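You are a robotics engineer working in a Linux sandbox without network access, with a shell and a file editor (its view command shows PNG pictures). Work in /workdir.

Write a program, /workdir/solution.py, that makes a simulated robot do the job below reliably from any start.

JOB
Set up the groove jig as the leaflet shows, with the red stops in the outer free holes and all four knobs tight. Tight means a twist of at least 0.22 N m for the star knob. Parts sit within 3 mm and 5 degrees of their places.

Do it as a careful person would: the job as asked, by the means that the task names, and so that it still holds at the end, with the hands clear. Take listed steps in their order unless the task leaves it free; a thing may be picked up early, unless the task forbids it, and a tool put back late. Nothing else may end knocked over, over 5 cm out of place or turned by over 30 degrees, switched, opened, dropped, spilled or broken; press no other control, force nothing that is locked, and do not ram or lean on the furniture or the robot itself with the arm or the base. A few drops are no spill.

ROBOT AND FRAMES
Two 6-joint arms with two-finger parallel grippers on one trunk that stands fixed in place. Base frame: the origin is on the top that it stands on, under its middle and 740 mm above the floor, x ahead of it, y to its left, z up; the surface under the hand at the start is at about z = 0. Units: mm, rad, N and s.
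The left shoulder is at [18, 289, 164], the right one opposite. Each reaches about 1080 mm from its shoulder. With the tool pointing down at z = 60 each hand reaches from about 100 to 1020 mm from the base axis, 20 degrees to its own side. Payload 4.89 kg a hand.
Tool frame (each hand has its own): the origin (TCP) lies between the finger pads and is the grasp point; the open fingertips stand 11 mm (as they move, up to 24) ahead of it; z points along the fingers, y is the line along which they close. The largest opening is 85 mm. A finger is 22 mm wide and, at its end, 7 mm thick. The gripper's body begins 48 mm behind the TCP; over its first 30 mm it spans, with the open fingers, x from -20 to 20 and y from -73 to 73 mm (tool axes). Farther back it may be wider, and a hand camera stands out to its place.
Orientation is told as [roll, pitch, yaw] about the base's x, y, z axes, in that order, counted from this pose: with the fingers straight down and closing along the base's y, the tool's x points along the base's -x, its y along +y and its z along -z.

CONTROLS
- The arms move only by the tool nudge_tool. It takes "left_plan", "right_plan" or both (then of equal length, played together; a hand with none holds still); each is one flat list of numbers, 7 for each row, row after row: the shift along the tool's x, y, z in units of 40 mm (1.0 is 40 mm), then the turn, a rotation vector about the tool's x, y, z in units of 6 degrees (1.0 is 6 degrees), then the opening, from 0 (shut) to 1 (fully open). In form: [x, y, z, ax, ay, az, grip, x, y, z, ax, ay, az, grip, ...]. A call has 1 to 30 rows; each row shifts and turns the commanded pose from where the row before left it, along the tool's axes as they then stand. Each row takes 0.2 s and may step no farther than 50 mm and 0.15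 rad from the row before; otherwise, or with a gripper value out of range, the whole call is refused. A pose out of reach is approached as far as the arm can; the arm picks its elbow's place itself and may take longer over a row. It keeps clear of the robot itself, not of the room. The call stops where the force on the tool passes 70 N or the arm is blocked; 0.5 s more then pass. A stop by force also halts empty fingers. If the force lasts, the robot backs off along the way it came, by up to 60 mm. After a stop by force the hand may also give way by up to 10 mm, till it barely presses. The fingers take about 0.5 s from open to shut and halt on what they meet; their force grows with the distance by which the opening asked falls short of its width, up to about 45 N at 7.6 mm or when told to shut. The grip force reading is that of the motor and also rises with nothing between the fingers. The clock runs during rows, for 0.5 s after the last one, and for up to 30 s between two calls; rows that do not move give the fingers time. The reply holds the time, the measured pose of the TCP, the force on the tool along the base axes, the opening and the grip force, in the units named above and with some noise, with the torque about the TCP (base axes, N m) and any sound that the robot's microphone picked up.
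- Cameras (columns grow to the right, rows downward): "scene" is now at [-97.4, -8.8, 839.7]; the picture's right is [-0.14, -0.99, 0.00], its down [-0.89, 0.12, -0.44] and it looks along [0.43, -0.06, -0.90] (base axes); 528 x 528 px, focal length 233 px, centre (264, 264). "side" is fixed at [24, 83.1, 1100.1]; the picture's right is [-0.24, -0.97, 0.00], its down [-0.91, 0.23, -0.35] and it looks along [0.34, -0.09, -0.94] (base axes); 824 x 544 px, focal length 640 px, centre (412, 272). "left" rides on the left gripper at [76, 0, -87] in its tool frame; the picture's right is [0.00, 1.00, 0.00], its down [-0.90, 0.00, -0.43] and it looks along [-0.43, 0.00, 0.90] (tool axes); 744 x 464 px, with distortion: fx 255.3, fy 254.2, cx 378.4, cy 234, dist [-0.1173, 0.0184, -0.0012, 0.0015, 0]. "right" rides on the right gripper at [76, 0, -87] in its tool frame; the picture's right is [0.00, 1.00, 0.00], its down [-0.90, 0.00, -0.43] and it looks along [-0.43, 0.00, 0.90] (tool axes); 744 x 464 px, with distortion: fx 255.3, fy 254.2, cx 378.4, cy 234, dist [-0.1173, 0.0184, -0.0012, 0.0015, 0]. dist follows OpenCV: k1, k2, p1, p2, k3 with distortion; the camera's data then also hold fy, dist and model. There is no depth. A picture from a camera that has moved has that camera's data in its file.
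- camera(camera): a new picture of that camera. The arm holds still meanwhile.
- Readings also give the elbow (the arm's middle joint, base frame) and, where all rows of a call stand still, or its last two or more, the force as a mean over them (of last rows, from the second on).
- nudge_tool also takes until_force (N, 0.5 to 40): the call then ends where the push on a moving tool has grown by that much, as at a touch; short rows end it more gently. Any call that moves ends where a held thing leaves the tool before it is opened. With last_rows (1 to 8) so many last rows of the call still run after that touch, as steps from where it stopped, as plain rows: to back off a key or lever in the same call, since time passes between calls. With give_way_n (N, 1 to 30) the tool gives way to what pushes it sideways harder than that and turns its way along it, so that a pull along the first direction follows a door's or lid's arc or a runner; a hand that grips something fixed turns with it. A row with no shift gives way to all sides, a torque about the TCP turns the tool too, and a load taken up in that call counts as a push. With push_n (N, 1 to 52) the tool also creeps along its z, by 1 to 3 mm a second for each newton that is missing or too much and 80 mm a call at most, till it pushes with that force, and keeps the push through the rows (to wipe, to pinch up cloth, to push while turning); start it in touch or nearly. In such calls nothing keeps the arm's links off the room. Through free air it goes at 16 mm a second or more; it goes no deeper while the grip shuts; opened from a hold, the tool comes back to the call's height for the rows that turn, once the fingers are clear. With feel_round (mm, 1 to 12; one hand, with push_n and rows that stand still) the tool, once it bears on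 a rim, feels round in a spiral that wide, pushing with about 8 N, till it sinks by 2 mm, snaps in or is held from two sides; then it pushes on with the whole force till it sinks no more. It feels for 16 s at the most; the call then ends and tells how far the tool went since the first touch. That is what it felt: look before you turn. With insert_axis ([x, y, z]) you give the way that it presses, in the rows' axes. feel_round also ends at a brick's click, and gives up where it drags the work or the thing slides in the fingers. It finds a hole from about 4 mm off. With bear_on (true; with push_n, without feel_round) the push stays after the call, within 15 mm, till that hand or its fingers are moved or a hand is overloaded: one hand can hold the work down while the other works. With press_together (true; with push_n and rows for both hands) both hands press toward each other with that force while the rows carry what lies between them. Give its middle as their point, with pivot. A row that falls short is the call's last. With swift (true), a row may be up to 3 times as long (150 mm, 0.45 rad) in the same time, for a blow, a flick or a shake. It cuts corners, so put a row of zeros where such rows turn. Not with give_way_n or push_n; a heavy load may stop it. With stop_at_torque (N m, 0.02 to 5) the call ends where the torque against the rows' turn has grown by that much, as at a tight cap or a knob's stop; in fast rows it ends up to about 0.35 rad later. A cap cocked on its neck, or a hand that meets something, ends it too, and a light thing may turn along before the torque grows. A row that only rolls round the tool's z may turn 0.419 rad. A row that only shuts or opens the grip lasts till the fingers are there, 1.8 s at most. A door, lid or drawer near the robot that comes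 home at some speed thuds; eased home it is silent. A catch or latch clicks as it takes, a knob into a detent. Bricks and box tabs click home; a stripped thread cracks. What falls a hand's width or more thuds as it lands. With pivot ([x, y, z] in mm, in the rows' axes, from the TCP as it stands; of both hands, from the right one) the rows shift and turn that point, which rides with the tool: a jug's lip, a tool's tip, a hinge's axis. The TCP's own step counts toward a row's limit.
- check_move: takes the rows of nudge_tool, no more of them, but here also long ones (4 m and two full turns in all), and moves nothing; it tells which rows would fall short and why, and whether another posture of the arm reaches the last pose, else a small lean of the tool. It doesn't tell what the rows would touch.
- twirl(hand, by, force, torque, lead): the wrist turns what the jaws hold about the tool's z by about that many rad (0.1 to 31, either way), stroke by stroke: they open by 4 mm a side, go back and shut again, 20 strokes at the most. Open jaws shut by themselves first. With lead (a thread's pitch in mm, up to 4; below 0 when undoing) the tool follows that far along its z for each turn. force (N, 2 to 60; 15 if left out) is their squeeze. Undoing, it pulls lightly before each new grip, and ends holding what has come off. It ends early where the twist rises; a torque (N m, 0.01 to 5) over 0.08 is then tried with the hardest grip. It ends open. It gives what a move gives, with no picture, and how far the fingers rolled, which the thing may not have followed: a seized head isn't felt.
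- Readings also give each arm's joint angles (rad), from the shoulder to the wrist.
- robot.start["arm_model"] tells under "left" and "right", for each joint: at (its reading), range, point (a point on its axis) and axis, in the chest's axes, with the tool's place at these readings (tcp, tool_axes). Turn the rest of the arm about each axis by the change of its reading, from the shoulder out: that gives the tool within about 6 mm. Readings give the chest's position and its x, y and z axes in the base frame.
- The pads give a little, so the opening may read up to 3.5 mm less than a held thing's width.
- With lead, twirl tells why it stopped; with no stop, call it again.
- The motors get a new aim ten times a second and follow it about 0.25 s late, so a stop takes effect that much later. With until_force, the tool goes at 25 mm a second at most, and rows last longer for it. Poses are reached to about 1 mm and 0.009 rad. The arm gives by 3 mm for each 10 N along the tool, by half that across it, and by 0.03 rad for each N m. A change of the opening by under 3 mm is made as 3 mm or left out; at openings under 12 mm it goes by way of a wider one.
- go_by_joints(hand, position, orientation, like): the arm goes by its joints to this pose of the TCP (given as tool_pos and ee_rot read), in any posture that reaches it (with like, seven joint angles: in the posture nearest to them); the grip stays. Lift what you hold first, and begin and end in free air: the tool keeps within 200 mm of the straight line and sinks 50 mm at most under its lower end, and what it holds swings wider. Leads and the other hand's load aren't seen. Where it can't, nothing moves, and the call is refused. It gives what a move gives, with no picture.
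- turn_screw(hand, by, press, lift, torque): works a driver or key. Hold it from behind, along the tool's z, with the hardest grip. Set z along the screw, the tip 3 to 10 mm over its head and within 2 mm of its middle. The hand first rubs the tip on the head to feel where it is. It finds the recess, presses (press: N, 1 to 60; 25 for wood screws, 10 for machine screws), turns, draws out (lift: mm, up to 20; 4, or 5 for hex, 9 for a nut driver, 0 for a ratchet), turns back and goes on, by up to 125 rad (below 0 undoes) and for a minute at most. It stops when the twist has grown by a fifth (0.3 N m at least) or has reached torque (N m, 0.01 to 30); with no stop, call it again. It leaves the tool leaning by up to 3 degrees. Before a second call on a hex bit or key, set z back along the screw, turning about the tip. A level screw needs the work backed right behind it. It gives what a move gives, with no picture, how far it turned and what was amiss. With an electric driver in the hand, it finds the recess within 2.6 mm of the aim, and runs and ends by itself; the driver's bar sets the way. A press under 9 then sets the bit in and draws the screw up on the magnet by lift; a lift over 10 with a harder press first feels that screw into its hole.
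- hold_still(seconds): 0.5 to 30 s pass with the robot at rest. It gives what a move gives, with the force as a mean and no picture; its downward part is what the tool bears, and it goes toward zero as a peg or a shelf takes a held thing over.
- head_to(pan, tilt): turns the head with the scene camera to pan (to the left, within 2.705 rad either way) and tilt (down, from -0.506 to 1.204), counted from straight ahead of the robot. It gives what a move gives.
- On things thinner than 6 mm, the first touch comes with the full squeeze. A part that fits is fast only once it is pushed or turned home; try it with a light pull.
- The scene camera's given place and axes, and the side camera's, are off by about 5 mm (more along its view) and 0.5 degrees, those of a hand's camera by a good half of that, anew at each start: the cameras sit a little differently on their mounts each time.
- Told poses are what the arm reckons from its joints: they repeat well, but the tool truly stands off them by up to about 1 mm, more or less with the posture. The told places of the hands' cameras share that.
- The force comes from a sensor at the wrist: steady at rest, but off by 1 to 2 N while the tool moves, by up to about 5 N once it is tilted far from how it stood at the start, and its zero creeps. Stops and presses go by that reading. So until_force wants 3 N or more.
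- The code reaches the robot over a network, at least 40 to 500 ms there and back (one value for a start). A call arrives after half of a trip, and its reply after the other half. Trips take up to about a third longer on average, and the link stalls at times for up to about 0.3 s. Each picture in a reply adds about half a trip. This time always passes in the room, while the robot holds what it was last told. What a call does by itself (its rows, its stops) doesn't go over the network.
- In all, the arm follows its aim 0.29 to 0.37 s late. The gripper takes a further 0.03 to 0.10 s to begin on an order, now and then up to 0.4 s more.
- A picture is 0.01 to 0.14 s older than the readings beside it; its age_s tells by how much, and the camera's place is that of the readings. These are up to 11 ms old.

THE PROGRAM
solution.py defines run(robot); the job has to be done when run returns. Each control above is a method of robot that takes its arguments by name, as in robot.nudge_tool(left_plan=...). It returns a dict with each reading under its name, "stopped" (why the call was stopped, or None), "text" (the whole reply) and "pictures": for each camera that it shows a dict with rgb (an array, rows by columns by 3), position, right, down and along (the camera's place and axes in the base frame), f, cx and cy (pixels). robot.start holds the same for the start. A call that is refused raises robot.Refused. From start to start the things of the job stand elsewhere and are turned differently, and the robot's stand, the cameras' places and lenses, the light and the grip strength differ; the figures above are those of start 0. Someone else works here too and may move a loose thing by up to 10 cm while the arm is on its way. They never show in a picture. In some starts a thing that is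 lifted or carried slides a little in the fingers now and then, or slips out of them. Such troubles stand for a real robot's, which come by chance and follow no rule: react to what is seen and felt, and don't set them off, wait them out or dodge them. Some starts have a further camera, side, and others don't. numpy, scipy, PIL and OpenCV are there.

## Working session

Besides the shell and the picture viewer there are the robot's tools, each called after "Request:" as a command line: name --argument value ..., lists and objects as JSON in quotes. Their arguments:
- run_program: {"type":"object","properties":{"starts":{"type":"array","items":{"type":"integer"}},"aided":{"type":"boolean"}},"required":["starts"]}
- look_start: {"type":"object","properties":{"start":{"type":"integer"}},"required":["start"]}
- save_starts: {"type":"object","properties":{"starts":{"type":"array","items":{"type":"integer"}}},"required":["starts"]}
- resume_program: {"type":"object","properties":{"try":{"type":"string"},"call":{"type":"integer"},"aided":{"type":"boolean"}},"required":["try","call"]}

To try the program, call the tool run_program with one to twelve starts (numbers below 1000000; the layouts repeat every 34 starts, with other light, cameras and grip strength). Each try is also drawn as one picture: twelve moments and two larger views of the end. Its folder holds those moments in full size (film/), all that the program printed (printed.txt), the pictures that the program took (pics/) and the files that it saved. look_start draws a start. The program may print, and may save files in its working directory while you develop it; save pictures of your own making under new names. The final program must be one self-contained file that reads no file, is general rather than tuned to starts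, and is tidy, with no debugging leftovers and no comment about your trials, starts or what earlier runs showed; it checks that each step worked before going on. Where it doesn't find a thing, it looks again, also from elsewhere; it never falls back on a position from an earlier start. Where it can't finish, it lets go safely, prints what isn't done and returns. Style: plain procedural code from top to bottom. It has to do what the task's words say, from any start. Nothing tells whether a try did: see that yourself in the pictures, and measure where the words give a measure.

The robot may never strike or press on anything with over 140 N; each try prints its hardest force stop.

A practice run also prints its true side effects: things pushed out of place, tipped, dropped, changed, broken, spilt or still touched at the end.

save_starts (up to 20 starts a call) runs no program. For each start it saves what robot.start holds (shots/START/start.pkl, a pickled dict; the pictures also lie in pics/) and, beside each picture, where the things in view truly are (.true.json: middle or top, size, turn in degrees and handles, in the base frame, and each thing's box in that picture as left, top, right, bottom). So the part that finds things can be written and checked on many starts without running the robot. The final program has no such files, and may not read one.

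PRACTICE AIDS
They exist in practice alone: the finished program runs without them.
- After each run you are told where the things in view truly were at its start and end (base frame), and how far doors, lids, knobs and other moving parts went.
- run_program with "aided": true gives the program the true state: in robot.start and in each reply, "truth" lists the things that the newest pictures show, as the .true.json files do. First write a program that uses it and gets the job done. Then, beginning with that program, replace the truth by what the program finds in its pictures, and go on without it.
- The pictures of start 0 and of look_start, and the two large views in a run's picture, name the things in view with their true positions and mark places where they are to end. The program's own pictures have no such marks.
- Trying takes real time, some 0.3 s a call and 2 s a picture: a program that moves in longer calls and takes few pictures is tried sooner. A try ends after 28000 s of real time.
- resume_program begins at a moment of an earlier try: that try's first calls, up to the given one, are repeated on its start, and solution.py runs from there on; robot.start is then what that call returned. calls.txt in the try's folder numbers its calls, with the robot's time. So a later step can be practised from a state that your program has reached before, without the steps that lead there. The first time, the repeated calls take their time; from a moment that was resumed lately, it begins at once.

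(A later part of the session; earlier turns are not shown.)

Request:
run_program --starts '[385,387,388,390,391,392,394,398,399,400,404,406]' --aided true

```text
start 385: the program ran to its end; ended at 1705 s after 735 calls; force stops 0; side effects: none; picture: runs/030_start385/film.png
truly, at the start (base frame, mm): drawer front middle [420.0, 516.0, 9.0], turned 9.0 degrees; jig batten middle [300.0, -144.0, 10.0], turned -103.0 degrees; guide rail middle [379.0, 326.0, 5.0], turned 2.0 degrees; end stop middle [546.0, -186.0, 26.0], turned -90.0 degrees; index pin middle [333.0, -316.0, 29.0], turned 136.0 degrees; jig batten middle [312.0, -237.0, 10.0], turned -91.0 degrees; guide rail middle [406.0, 397.0, 5.0], turned 0.0 degrees; end stop middle [546.0, -236.0, 26.0], turned -90.0 degrees; index pin middle [402.0, -304.0, 29.0], turned 149.0 degrees; star knob middle [337.0, -391.0, 12.0], turned -9.0 degrees; star knob middle [196.0, -338.0, 12.0], turned 133.0 degrees; star knob middle [663.0, -381.0, 12.0], turned 60.0 degrees; star knob middle [516.0, -404.0, 12.0], turned 72.0 degrees; leaflet middle [600.0, 52.0, 133.0], turned -88.0 degrees
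truly, at the end (base frame, mm): drawer front middle [396.0, 73.0, 27.0], turned -90.0 degrees; jig batten middle [396.0, -76.0, 27.0], turned -90.0 degrees; guide rail middle [457.0, 74.0, 42.0], turned -90.0 degrees; end stop middle [546.0, -186.0, 26.0], turned -90.0 degrees; index pin middle [396.0, 191.0, 37.0], turned -159.0 degrees; jig batten middle [396.0, 224.0, 27.0], turned -90.0 degrees; guide rail middle [333.0, 73.0, 42.0], turned -90.0 degrees; end stop middle [546.0, -236.0, 26.0], turned -90.0 degrees; index pin middle [396.0, -43.0, 37.0], turned 132.0 degrees; star knob middle [458.0, 224.0, 59.0], turned -56.0 degrees; star knob middle [458.0, -76.0, 59.0], turned 157.0 degrees; star knob middle [334.0, 224.0, 59.0], turned 95.0 degrees; star knob middle [334.0, -76.0, 59.0], turned 176.0 degrees
3 Trying again: the pin slipped out of the right hand.
4 Trying again: the pin does not lie as it was thought to.
4 Trying again: the pin does not lie as it was thought to.
4 Trying again: the pin slipped out of the right hand.
7 Trying again: the knob slipped out of the right hand.
8 Trying again: the knob slipped out of the right hand.
9 Trying again: the knob slipped out of the left hand.
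10 Trying again: the knob slipped out of the right hand.
11 Stopped: end of test. Not fitted: stop, stop.

start 387: the program ran to its end; ended at 3740 s after 1837 calls; force stops 0; side effects: none; picture: runs/030_start387/film.png
truly, at the start (base frame, mm): drawer front middle [525.0, 376.0, 9.0], turned 4.0 degrees; jig batten middle [295.0, -294.0, 10.0], turned -104.0 degrees; guide rail middle [347.0, 173.0, 5.0], turned -10.0 degrees; end stop middle [546.0, -336.0, 26.0], turned -90.0 degrees; index pin middle [384.0, -555.0, 29.0], turned -49.0 degrees; jig batten middle [282.0, -386.0, 10.0], turned -88.0 degrees; guide rail middle [438.0, 286.0, 5.0], turned 175.0 degrees; end stop middle [546.0, -386.0, 26.0], turned -90.0 degrees; index pin middle [387.0, -609.0, 29.0], turned -173.0 degrees; star knob middle [246.0, -571.0, 12.0], turned -47.0 degrees; star knob middle [432.0, -470.0, 12.0], turned -99.0 degrees; star knob middle [146.0, -488.0, 12.0], turned -23.0 degrees; star knob middle [440.0, -596.0, 12.0], turned 74.0 degrees; leaflet middle [633.0, -76.0, 133.0], turned -90.0 degrees
truly, at the end (base frame, mm): drawer front middle [396.0, -76.0, 27.0], turned -90.0 degrees; jig batten middle [396.0, -226.0, 28.0], turned -90.0 degrees; guide rail middle [333.0, -76.0, 42.0], turned -90.0 degrees; end stop middle [546.0, -336.0, 26.0], turned -90.0 degrees; index pin middle [396.0, 41.0, 37.0], turned -8.0 degrees; jig batten middle [397.0, 74.0, 27.0], turned -90.0 degrees; guide rail middle [457.0, -76.0, 42.0], turned 90.0 degrees; end stop middle [546.0, -385.0, 26.0], turned -90.0 degrees; index pin middle [396.0, -193.0, 37.0], turned -81.0 degrees; star knob middle [613.0, -523.0, 16.0], turned 47.0 degrees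; star knob middle [417.0, -204.0, 52.0], turned 27.0 degrees; star knob middle [334.0, 74.0, 59.0], turned 95.0 degrees; star knob middle [458.0, 74.0, 59.0], turned 107.0 degrees
3 Trying again: the pin slipped out of the right hand.
4 Trying again: the pin slipped out of the right hand.
4 Trying again: the pin slipped out of the right hand.
5 Trying again: the rail slipped out of the left hand.
7 Trying again: the knob slipped out of the right hand.
8 Trying again: the knob slipped out of the right hand.
8 Trying again: the right hand got no grip on the knob.
9 Trying again: the knob slipped out of the left hand.
9 Trying again: no way was found to take hold of a knob.
9 Stopped: dev cap. Not fitted: knob, knob, stop, stop.

start 388: the program ran to its end; ended at 1914 s after 725 calls; force stops 0; side effects: none; picture: runs/030_start388/film.png
truly, at the start (base frame, mm): drawer front middle [516.0, 440.0, 9.0], turned -16.0 degrees; jig batten middle [147.0, -105.0, 10.0], turned 65.0 degrees; guide rail middle [382.0, 273.0, 5.0], turned 1.0 degrees; end stop middle [658.0, -363.0, 13.0], turned 158.0 degrees; index pin middle [272.0, -340.0, 29.0], turned -19.0 degrees; jig batten middle [202.0, -312.0, 10.0], turned 169.0 degrees; guide rail middle [386.0, 338.0, 5.0], turned 0.0 degrees; end stop middle [530.0, -399.0, 13.0], turned 94.0 degrees; index pin middle [492.0, -208.0, 29.0], turned -128.0 degrees; star knob middle [347.0, -371.0, 12.0], turned 131.0 degrees; star knob middle [447.0, -522.0, 12.0], turned -78.0 degrees; star knob middle [330.0, -521.0, 12.0], turned -29.0 degrees; star knob middle [573.0, -456.0, 12.0], turned 48.0 degrees; leaflet middle [627.0, 18.0, 133.0], turned -89.0 degrees
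truly, at the end (base frame, mm): drawer front middle [396.0, 24.0, 27.0], turned -90.0 degrees; jig batten middle [396.0, 174.0, 27.0], turned -90.0 degrees; guide rail middle [457.0, 23.0, 42.0], turned -90.0 degrees; end stop middle [658.0, -363.0, 13.0], turned 158.0 degrees; index pin middle [396.0, -93.0, 37.0], turned 70.0 degrees; jig batten middle [396.0, -127.0, 27.0], turned 90.0 degrees; guide rail middle [333.0, 23.0, 42.0], turned -90.0 degrees; end stop middle [530.0, -399.0, 13.0], turned 94.0 degrees; index pin middle [396.0, 142.0, 37.0], turned -165.0 degrees; star knob middle [458.0, 174.0, 59.0], turned 158.0 degrees; star knob middle [458.0, -126.0, 59.0], turned -53.0 degrees; star knob middle [334.0, 174.0, 59.0], turned 37.0 degrees; star knob middle [334.0, -126.0, 59.0], turned -30.0 degrees
3 Trying again: the pin slipped out of the right hand.
4 Trying again: the pin slipped out of the right hand.
7 Trying again: the knob slipped out of the right hand.
8 Trying again: the knob slipped out of the right hand.
9 Trying again: the knob slipped out of the right hand.
10 Trying again: the knob does not lie as it was thought to.
10 Trying again: the knob slipped out of the right hand.
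11 Stopped: end of test. Not fitted: stop, stop.

start 390: the program ran to its end; ended at 1954 s after 772 calls; force stops 0; side effects: none; picture: runs/030_start390/film.png
truly, at the start (base frame, mm): drawer front middle [415.0, 447.0, 9.0], turned 10.0 degrees; jig batten middle [147.0, -176.0, 10.0], turned -137.0 degrees; guide rail middle [218.0, 220.0, 5.0], turned -8.0 degrees; end stop middle [496.0, -286.0, 26.0], turned -90.0 degrees; index pin middle [612.0, -471.0, 29.0], turned 73.0 degrees; jig batten middle [236.0, -327.0, 10.0], turned 80.0 degrees; guide rail middle [337.0, 305.0, 5.0], turned 178.0 degrees; end stop middle [496.0, -336.0, 26.0], turned -90.0 degrees; index pin middle [456.0, -137.0, 29.0], turned -1.0 degrees; star knob middle [301.0, -395.0, 12.0], turned -90.0 degrees; star knob middle [469.0, -471.0, 12.0], turned 161.0 degrees; star knob middle [405.0, -569.0, 12.0], turned 35.0 degrees; star knob middle [389.0, -449.0, 12.0], turned 27.0 degrees; leaflet middle [583.0, -26.0, 133.0], turned -90.0 degrees
truly, at the end (base frame, mm): drawer front middle [346.0, -26.0, 27.0], turned -90.0 degrees; jig batten middle [346.0, 124.0, 27.0], turned 90.0 degrees; guide rail middle [283.0, -25.0, 42.0], turned -90.0 degrees; end stop middle [346.0, 66.0, 50.0], turned -90.0 degrees; index pin middle [346.0, -143.0, 37.0], turned 118.0 degrees; jig batten middle [347.0, -176.0, 27.0], turned 90.0 degrees; guide rail middle [407.0, -26.0, 42.0], turned 90.0 degrees; end stop middle [345.0, -117.0, 50.0], turned -90.0 degrees; index pin middle [346.0, 91.0, 37.0], turned 18.0 degrees; star knob middle [408.0, -176.0, 59.0], turned -87.0 degrees; star knob middle [408.0, 124.0, 59.0], turned 92.0 degrees; star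 knob middle [284.0, -176.0, 59.0], turned 96.0 degrees; star knob middle [284.0, 124.0, 59.0], turned 66.0 degrees
7 Trying again: the knob slipped out of the right hand.
8 Trying again: the knob slipped out of the right hand.
9 Trying again: the knob slipped out of the left hand.
10 Trying again: the knob slipped out of the right hand.
11 Trying again: the stop slipped out of the right hand.
11 Trying again: the stop does not lie as it was thought to.
12 Trying again: the right hand got no grip on the stop.
12 Trying again: the stop slipped out of the left hand.
13 The jig is set up, with all four knobs tight.

start 391: the program ran to its end; ended at 2028 s after 879 calls; force stops 0; side effects: none; picture: runs/030_start391/film.png
truly, at the start (base frame, mm): drawer front middle [170.0, 253.0, 9.0], turned 178.0 degrees; jig batten middle [260.0, -333.0, 10.0], turned -92.0 degrees; guide rail middle [336.0, 119.0, 5.0], turned 0.0 degrees; end stop middle [496.0, -386.0, 26.0], turned -90.0 degrees; index pin middle [460.0, -578.0, 29.0], turned -124.0 degrees; jig batten middle [289.0, -449.0, 10.0], turned 47.0 degrees; guide rail middle [336.0, 188.0, 5.0], turned 0.0 degrees; end stop middle [496.0, -436.0, 26.0], turned -90.0 degrees; index pin middle [374.0, -551.0, 29.0], turned -88.0 degrees; star knob middle [522.0, -610.0, 12.0], turned 165.0 degrees; star knob middle [329.0, -677.0, 12.0], turned 96.0 degrees; star knob middle [157.0, -650.0, 12.0], turned 158.0 degrees; star knob middle [587.0, -554.0, 12.0], turned 119.0 degrees; leaflet middle [556.0, -147.0, 133.0], turned -90.0 degrees
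truly, at the end (base frame, mm): drawer front middle [346.0, -126.0, 27.0], turned 90.0 degrees; jig batten middle [346.0, -276.0, 27.0], turned -90.0 degrees; guide rail middle [283.0, -126.0, 42.0], turned -90.0 degrees; end stop middle [346.0, -219.0, 50.0], turned 90.0 degrees; index pin middle [346.0, -243.0, 37.0], turned 159.0 degrees; jig batten middle [347.0, 23.0, 27.0], turned 90.0 degrees; guide rail middle [408.0, -127.0, 42.0], turned -90.0 degrees; end stop middle [345.0, -34.0, 50.0], turned -90.0 degrees; index pin middle [346.0, -9.0, 37.0], turned -33.0 degrees; star knob middle [408.0, 24.0, 59.0], turned -143.0 degrees; star knob middle [408.0, -276.0, 59.0], turned 125.0 degrees; star knob middle [284.0, -276.0, 59.0], turned -144.0 degrees; star knob middle [284.0, 24.0, 59.0], turned -174.0 degrees; leaflet middle [557.0, -147.0, 133.0], turned -90.0 degrees
3 Trying again: the pin slipped out of the right hand.
4 Trying again: the pin slipped out of the right hand.
5 Trying again: the rail slipped out of the left hand.
5 Trying again: the rail slipped out of the right hand.
6 Trying again: the rail slipped out of the left hand.
11 Trying again: the stop slipped out of the right hand.
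12 Trying again: the stop slipped out of the right hand.
13 The jig is set up, with all four knobs tight.

start 392: the program ran to its end; ended at 1965 s after 898 calls; force stops 0; side effects: none; picture: runs/030_start392/film.png
truly, at the start (base frame, mm): drawer front middle [448.0, 502.0, 9.0], turned -28.0 degrees; jig batten middle [225.0, -148.0, 10.0], turned -120.0 degrees; guide rail middle [342.0, 256.0, 5.0], turned -7.0 degrees; end stop middle [546.0, -236.0, 26.0], turned -90.0 degrees; index pin middle [420.0, -438.0, 29.0], turned 124.0 degrees; jig batten middle [360.0, -262.0, 10.0], turned -88.0 degrees; guide rail middle [433.0, 350.0, 5.0], turned 4.0 degrees; end stop middle [546.0, -286.0, 26.0], turned -90.0 degrees; index pin middle [327.0, -482.0, 29.0], turned 75.0 degrees; star knob middle [190.0, -338.0, 12.0], turned -21.0 degrees; star knob middle [543.0, -473.0, 12.0], turned 77.0 degrees; star knob middle [263.0, -350.0, 12.0], turned -176.0 degrees; star knob middle [213.0, -403.0, 12.0], turned -5.0 degrees; leaflet middle [633.0, 24.0, 133.0], turned -90.0 degrees
truly, at the end (base frame, mm): drawer front middle [396.0, 24.0, 27.0], turned -90.0 degrees; jig batten middle [397.0, -125.0, 27.0], turned -90.0 degrees; guide rail middle [457.0, 25.0, 42.0], turned -90.0 degrees; end stop middle [395.0, 117.0, 50.0], turned -90.0 degrees; index pin middle [396.0, -93.0, 37.0], turned -178.0 degrees; jig batten middle [397.0, 175.0, 27.0], turned -90.0 degrees; guide rail middle [333.0, 25.0, 42.0], turned -90.0 degrees; end stop middle [395.0, -67.0, 50.0], turned 90.0 degrees; index pin middle [396.0, 141.0, 37.0], turned 152.0 degrees; star knob middle [334.0, -126.0, 59.0], turned 6.0 degrees; star knob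 middle [458.0, -126.0, 59.0], turned -40.0 degrees; star knob middle [458.0, 174.0, 59.0], turned 46.0 degrees; star knob middle [334.0, 174.0, 59.0], turned 94.0 degrees
1 Trying again: the right hand found no way with the batten.
1 Trying again: the front does not lie as it was thought to.
2 Trying again: the front does not lie as it was thought to.
7 Trying again: the left hand got no grip on the knob.
7 Trying again: the knob does not lie as it was thought to.
7 Trying again: the knob slipped out of the right hand.
8 Trying again: the knob slipped out of the right hand.
9 Trying again: the knob slipped out of the right hand.
10 Trying again: the knob slipped out of the right hand.
11 Trying again: the stop slipped out of the right hand.
11 Trying again: the stop slipped out of the right hand.
12 Trying again: the stop slipped out of the right hand.
13 The jig is set up, with all four knobs tight.

start 394: the program ran to its end; ended at 2101 s after 846 calls; force stops 0; side effects: star knob on the floor; picture: runs/030_start394/film.png
truly, at the start (base frame, mm): drawer front middle [431.0, 541.0, 9.0], turned -36.0 degrees; jig batten middle [243.0, -120.0, 10.0], turned -113.0 degrees; guide rail middle [331.0, 306.0, 5.0], turned 8.0 degrees; end stop middle [546.0, -186.0, 26.0], turned -90.0 degrees; index pin middle [641.0, -308.0, 29.0], turned 15.0 degrees; jig batten middle [278.0, -261.0, 10.0], turned -75.0 degrees; guide rail middle [386.0, 388.0, 5.0], turned 0.0 degrees; end stop middle [546.0, -236.0, 26.0], turned -90.0 degrees; index pin middle [327.0, -332.0, 29.0], turned -90.0 degrees; star knob middle [403.0, -370.0, 12.0], turned 111.0 degrees; star knob middle [616.0, -365.0, 12.0], turned -54.0 degrees; star knob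 middle [413.0, -468.0, 12.0], turned 155.0 degrees; star knob middle [498.0, -391.0, 12.0], turned -29.0 degrees; leaflet middle [633.0, 74.0, 133.0], turned -90.0 degrees
truly, at the end (base frame, mm): drawer front middle [396.0, 74.0, 27.0], turned -90.0 degrees; jig batten middle [397.0, 224.0, 27.0], turned -90.0 degrees; guide rail middle [457.0, 75.0, 42.0], turned -90.0 degrees; end stop middle [546.0, -186.0, 26.0], turned -90.0 degrees; index pin middle [396.0, -43.0, 37.0], turned 42.0 degrees; jig batten middle [396.0, -76.0, 28.0], turned -90.0 degrees; guide rail middle [334.0, 75.0, 42.0], turned -90.0 degrees; end stop middle [546.0, -236.0, 26.0], turned -90.0 degrees; index pin middle [396.0, 191.0, 37.0], turned -31.0 degrees; star knob middle [458.0, -76.0, 59.0], turned 158.0 degrees; star knob middle [458.0, 224.0, 59.0], turned -25.0 degrees; star knob middle [334.0, 224.0, 59.0], turned -115.0 degrees; star knob middle [-160.0, -333.0, -724.0], turned 146.0 degrees
7 Trying again: the knob slipped out of the right hand.
8 Trying again: the knob slipped out of the right hand.
9 Trying again: the knob does not lie as it was thought to.
9 Trying again: the knob slipped out of the right hand.
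10 Trying again: the knob slipped out of the left hand.
10 Stopped: no knob was found. Not fitted: knob, stop, stop.

start 398: the program ran to its end; ended at 3517 s after 1531 calls; force stops 0; side effects: none; picture: runs/030_start398/film.png
truly, at the start (base frame, mm): drawer front middle [418.0, 425.0, 9.0], turned -2.0 degrees; jig batten middle [174.0, -110.0, 10.0], turned 22.0 degrees; guide rail middle [434.0, 517.0, 5.0], turned 6.0 degrees; end stop middle [546.0, -236.0, 26.0], turned -90.0 degrees; index pin middle [640.0, -357.0, 29.0], turned -5.0 degrees; jig batten middle [259.0, -364.0, 10.0], turned 64.0 degrees; guide rail middle [375.0, 312.0, 5.0], turned -11.0 degrees; end stop middle [546.0, -286.0, 26.0], turned -90.0 degrees; index pin middle [417.0, -309.0, 29.0], turned -167.0 degrees; star knob middle [500.0, -402.0, 12.0], turned 18.0 degrees; star knob middle [508.0, -498.0, 12.0], turned -25.0 degrees; star knob middle [324.0, -490.0, 12.0], turned -83.0 degrees; star knob middle [405.0, -435.0, 12.0], turned -168.0 degrees; leaflet middle [611.0, 18.0, 133.0], turned -91.0 degrees
truly, at the end (base frame, mm): drawer front middle [396.0, 24.0, 27.0], turned -90.0 degrees; jig batten middle [396.0, 174.0, 27.0], turned -90.0 degrees; guide rail middle [333.0, 24.0, 42.0], turned -90.0 degrees; end stop middle [546.0, -237.0, 26.0], turned -90.0 degrees; index pin middle [396.0, -93.0, 37.0], turned 39.0 degrees; jig batten middle [397.0, -125.0, 28.0], turned 90.0 degrees; guide rail middle [458.0, 25.0, 42.0], turned -90.0 degrees; end stop middle [546.0, -286.0, 26.0], turned -90.0 degrees; index pin middle [396.0, 141.0, 37.0], turned -165.0 degrees; star knob middle [509.0, -104.0, 21.0], turned 116.0 degrees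; star knob middle [458.0, -126.0, 59.0], turned 95.0 degrees; star knob middle [334.0, 174.0, 59.0], turned 37.0 degrees; star knob middle [458.0, 174.0, 59.0], turned -117.0 degrees
3 Trying again: the pin slipped out of the right hand.
4 Trying again: the pin slipped out of the right hand.
7 Trying again: the knob slipped out of the right hand.
8 Trying again: the knob slipped out of the right hand.
8 Trying again: the knob does not lie as it was thought to.
8 Trying again: the knob does not lie as it was thought to.
8 Trying again: the knob does not lie as it was thought to.
9 Trying again: the knob slipped out of the right hand.
9 Trying again: the knob does not lie as it was thought to.
10 Stopped: no knob was found. Not fitted: knob, stop, stop.

start 399: the program ran to its end; ended at 1985 s after 794 calls; force stops 0; side effects: none; picture: runs/030_start399/film.png
truly, at the start (base frame, mm): drawer front middle [452.0, 439.0, 9.0], turned -1.0 degrees; jig batten middle [233.0, -48.0, 10.0], turned 7.0 degrees; guide rail middle [234.0, 281.0, 5.0], turned 178.0 degrees; end stop middle [546.0, -236.0, 26.0], turned -90.0 degrees; index pin middle [362.0, -478.0, 29.0], turned 48.0 degrees; jig batten middle [314.0, -313.0, 10.0], turned 85.0 degrees; guide rail middle [445.0, 343.0, 5.0], turned 180.0 degrees; end stop middle [546.0, -286.0, 26.0], turned -90.0 degrees; index pin middle [499.0, -175.0, 29.0], turned 73.0 degrees; star knob middle [438.0, -412.0, 12.0], turned 0.0 degrees; star knob middle [387.0, -399.0, 12.0], turned -87.0 degrees; star knob middle [145.0, -245.0, 12.0], turned -86.0 degrees; star knob middle [544.0, -425.0, 12.0], turned -70.0 degrees; leaflet middle [630.0, 20.0, 133.0], turned -90.0 degrees
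truly, at the end (base frame, mm): drawer front middle [397.0, 25.0, 27.0], turned -90.0 degrees; jig batten middle [395.0, -126.0, 27.0], turned -90.0 degrees; guide rail middle [333.0, 25.0, 42.0], turned 90.0 degrees; end stop middle [546.0, -236.0, 26.0], turned -90.0 degrees; index pin middle [396.0, 141.0, 37.0], turned 125.0 degrees; jig batten middle [396.0, 174.0, 27.0], turned 90.0 degrees; guide rail middle [457.0, 24.0, 42.0], turned 90.0 degrees; end stop middle [546.0, -286.0, 26.0], turned -90.0 degrees; index pin middle [396.0, -93.0, 37.0], turned 49.0 degrees; star knob middle [458.0, 174.0, 59.0], turned -89.0 degrees; star knob middle [458.0, -126.0, 59.0], turned -22.0 degrees; star knob middle [334.0, -126.0, 59.0], turned 151.0 degrees; star knob middle [334.0, 174.0, 59.0], turned -84.0 degrees
2 Trying again: the front does not lie as it was thought to.
3 Trying again: the pin slipped out of the right hand.
4 Trying again: the pin slipped out of the left hand.
7 Trying again: the knob slipped out of the right hand.
8 Trying again: the knob slipped out of the right hand.
9 Trying again: the knob slipped out of the right hand.
9 Trying again: the knob does not lie as it was thought to.
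10 Trying again: the right hand got no grip on the knob.
11 Stopped: end of test. Not fitted: stop, stop.

start 400: the program ran to its end; ended at 1821 s after 736 calls; force stops 0; side effects: none; picture: runs/030_start400/film.png
truly, at the start (base frame, mm): drawer front middle [270.0, 385.0, 9.0], turned -164.0 degrees; jig batten middle [243.0, -464.0, 10.0], turned -84.0 degrees; guide rail middle [311.0, 154.0, 5.0], turned 7.0 degrees; end stop middle [546.0, -336.0, 26.0], turned -90.0 degrees; index pin middle [389.0, -451.0, 29.0], turned -128.0 degrees; jig batten middle [313.0, -316.0, 10.0], turned -111.0 degrees; guide rail middle [381.0, 234.0, 5.0], turned 1.0 degrees; end stop middle [546.0, -386.0, 26.0], turned -90.0 degrees; index pin middle [407.0, -518.0, 29.0], turned 95.0 degrees; star knob middle [337.0, -576.0, 12.0], turned -142.0 degrees; star knob middle [125.0, -577.0, 12.0], turned -52.0 degrees; star knob middle [475.0, -511.0, 12.0], turned 124.0 degrees; star knob middle [517.0, -626.0, 12.0], turned 47.0 degrees; leaflet middle [623.0, -57.0, 133.0], turned -92.0 degrees
truly, at the end (base frame, mm): drawer front middle [397.0, -75.0, 27.0], turned 90.0 degrees; jig batten middle [396.0, -225.0, 27.0], turned -90.0 degrees; guide rail middle [333.0, -76.0, 42.0], turned -90.0 degrees; end stop middle [546.0, -336.0, 26.0], turned -90.0 degrees; index pin middle [396.0, -193.0, 37.0], turned 135.0 degrees; jig batten middle [396.0, 75.0, 27.0], turned -90.0 degrees; guide rail middle [457.0, -76.0, 42.0], turned -90.0 degrees; end stop middle [546.0, -386.0, 26.0], turned -90.0 degrees; index pin middle [396.0, 41.0, 37.0], turned 161.0 degrees; star knob middle [334.0, 74.0, 59.0], turned -86.0 degrees;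 star knob middle [458.0, -226.0, 59.0], turned 35.0 degrees; star knob middle [458.0, 74.0, 59.0], turned 177.0 degrees; star knob middle [334.0, -226.0, 59.0], turned -4.0 degrees
3 Trying again: the pin slipped out of the right hand.
4 Trying again: the pin does not lie as it was thought to.
4 Trying again: the pin does not lie as it was thought to.
4 Trying again: the pin slipped out of the right hand.
7 Trying again: the knob slipped out of the right hand.
8 Trying again: the knob slipped out of the right hand.
9 Trying again: the knob slipped out of the right hand.
10 Trying again: the knob slipped out of the right hand.
11 Stopped: end of test. Not fitted: stop, stop.

start 404: the program ran to its end; ended at 2080 s after 769 calls; force stops 0; side effects: none; picture: runs/030_start404/film.png
truly, at the start (base frame, mm): drawer front middle [492.0, 512.0, 9.0], turned -34.0 degrees; jig batten middle [218.0, -77.0, 10.0], turned 26.0 degrees; guide rail middle [293.0, 256.0, 5.0], turned -4.0 degrees; end stop middle [546.0, -236.0, 26.0], turned -90.0 degrees; index pin middle [341.0, -387.0, 29.0], turned 68.0 degrees; jig batten middle [311.0, -280.0, 10.0], turned -63.0 degrees; guide rail middle [424.0, 334.0, 5.0], turned -2.0 degrees; end stop middle [546.0, -286.0, 26.0], turned -90.0 degrees; index pin middle [387.0, -372.0, 29.0], turned -46.0 degrees; star knob middle [414.0, -440.0, 12.0], turned -10.0 degrees; star knob middle [320.0, -492.0, 12.0], turned -13.0 degrees; star knob middle [560.0, -425.0, 12.0], turned -179.0 degrees; star knob middle [265.0, -412.0, 12.0], turned 69.0 degrees; leaflet middle [597.0, 49.0, 133.0], turned -88.0 degrees
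truly, at the end (base frame, mm): drawer front middle [396.0, 24.0, 27.0], turned -90.0 degrees; jig batten middle [396.0, -126.0, 27.0], turned -90.0 degrees; guide rail middle [457.0, 25.0, 42.0], turned -90.0 degrees; end stop middle [395.0, -68.0, 50.0], turned 90.0 degrees; index pin middle [396.0, 141.0, 37.0], turned 128.0 degrees; jig batten middle [396.0, 174.0, 27.0], turned -90.0 degrees; guide rail middle [333.0, 23.0, 42.0], turned -90.0 degrees; end stop middle [396.0, 116.0, 50.0], turned -90.0 degrees; index pin middle [396.0, -93.0, 37.0], turned 116.0 degrees; star knob middle [334.0, 174.0, 59.0], turned -25.0 degrees; star knob middle [458.0, 174.0, 59.0], turned 67.0 degrees; star knob middle [458.0, -126.0, 59.0], turned -172.0 degrees; star knob middle [334.0, -126.0, 59.0], turned 96.0 degrees
3 Trying again: the pin slipped out of the right hand.
4 Trying again: the pin slipped out of the right hand.
5 Trying again: the rail slipped out of the left hand.
6 Trying again: the rail slipped out of the left hand.
6 Trying again: the rail does not sit in its place.
10 Trying again: the left hand found no way to the knob.
11 Trying again: the stop slipped out of the right hand.
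12 Trying again: the stop slipped out of the right hand.
13 The jig is set up, with all four knobs tight.

start 406: the program ran to its end; ended at 1982 s after 828 calls; force stops 0; side effects: none; picture: runs/030_start406/film.png
truly, at the start (base frame, mm): drawer front middle [314.0, 373.0, 9.0], turned 31.0 degrees; jig batten middle [140.0, -174.0, 10.0], turned -80.0 degrees; guide rail middle [333.0, 167.0, 5.0], turned 0.0 degrees; end stop middle [546.0, -336.0, 26.0], turned -90.0 degrees; index pin middle [402.0, -503.0, 29.0], turned -26.0 degrees; jig batten middle [283.0, -277.0, 10.0], turned -101.0 degrees; guide rail middle [391.0, 230.0, 5.0], turned 2.0 degrees; end stop middle [546.0, -386.0, 26.0], turned -90.0 degrees; index pin middle [350.0, -596.0, 29.0], turned 13.0 degrees; star knob middle [308.0, -455.0, 12.0], turned -152.0 degrees; star knob middle [196.0, -397.0, 12.0], turned 32.0 degrees; star knob middle [432.0, -322.0, 12.0], turned -83.0 degrees; star knob middle [617.0, -572.0, 12.0], turned -80.0 degrees; leaflet middle [625.0, -53.0, 133.0], turned -88.0 degrees
truly, at the end (base frame, mm): drawer front middle [396.0, -76.0, 27.0], turned -90.0 degrees; jig batten middle [396.0, 73.0, 27.0], turned -90.0 degrees; guide rail middle [333.0, -76.0, 42.0], turned -90.0 degrees; end stop middle [396.0, 16.0, 50.0], turned -90.0 degrees; index pin middle [396.0, -193.0, 37.0], turned 15.0 degrees; jig batten middle [396.0, -226.0, 27.0], turned -90.0 degrees; guide rail middle [457.0, -76.0, 42.0], turned -90.0 degrees; end stop middle [395.0, -168.0, 50.0], turned -90.0 degrees; index pin middle [396.0, 41.0, 37.0], turned 51.0 degrees; star knob middle [334.0, 74.0, 59.0], turned -84.0 degrees; star knob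 middle [334.0, -226.0, 59.0], turned 36.0 degrees; star knob middle [458.0, 74.0, 59.0], turned -55.0 degrees; star knob middle [458.0, -226.0, 59.0], turned -22.0 degrees
0 Trying again: the batten slipped out of the right hand.
2 Trying again: the front slipped out of the left hand.
3 Trying again: the pin slipped out of the right hand.
4 Trying again: the pin slipped out of the right hand.
4 Trying again: the pin does not go in.
4 Trying again: the pin does not lie as it was thought to.
11 Trying again: the stop slipped out of the right hand.
12 Trying again: the stop slipped out of the right hand.
13 The jig is set up, with all four knobs tight.
```

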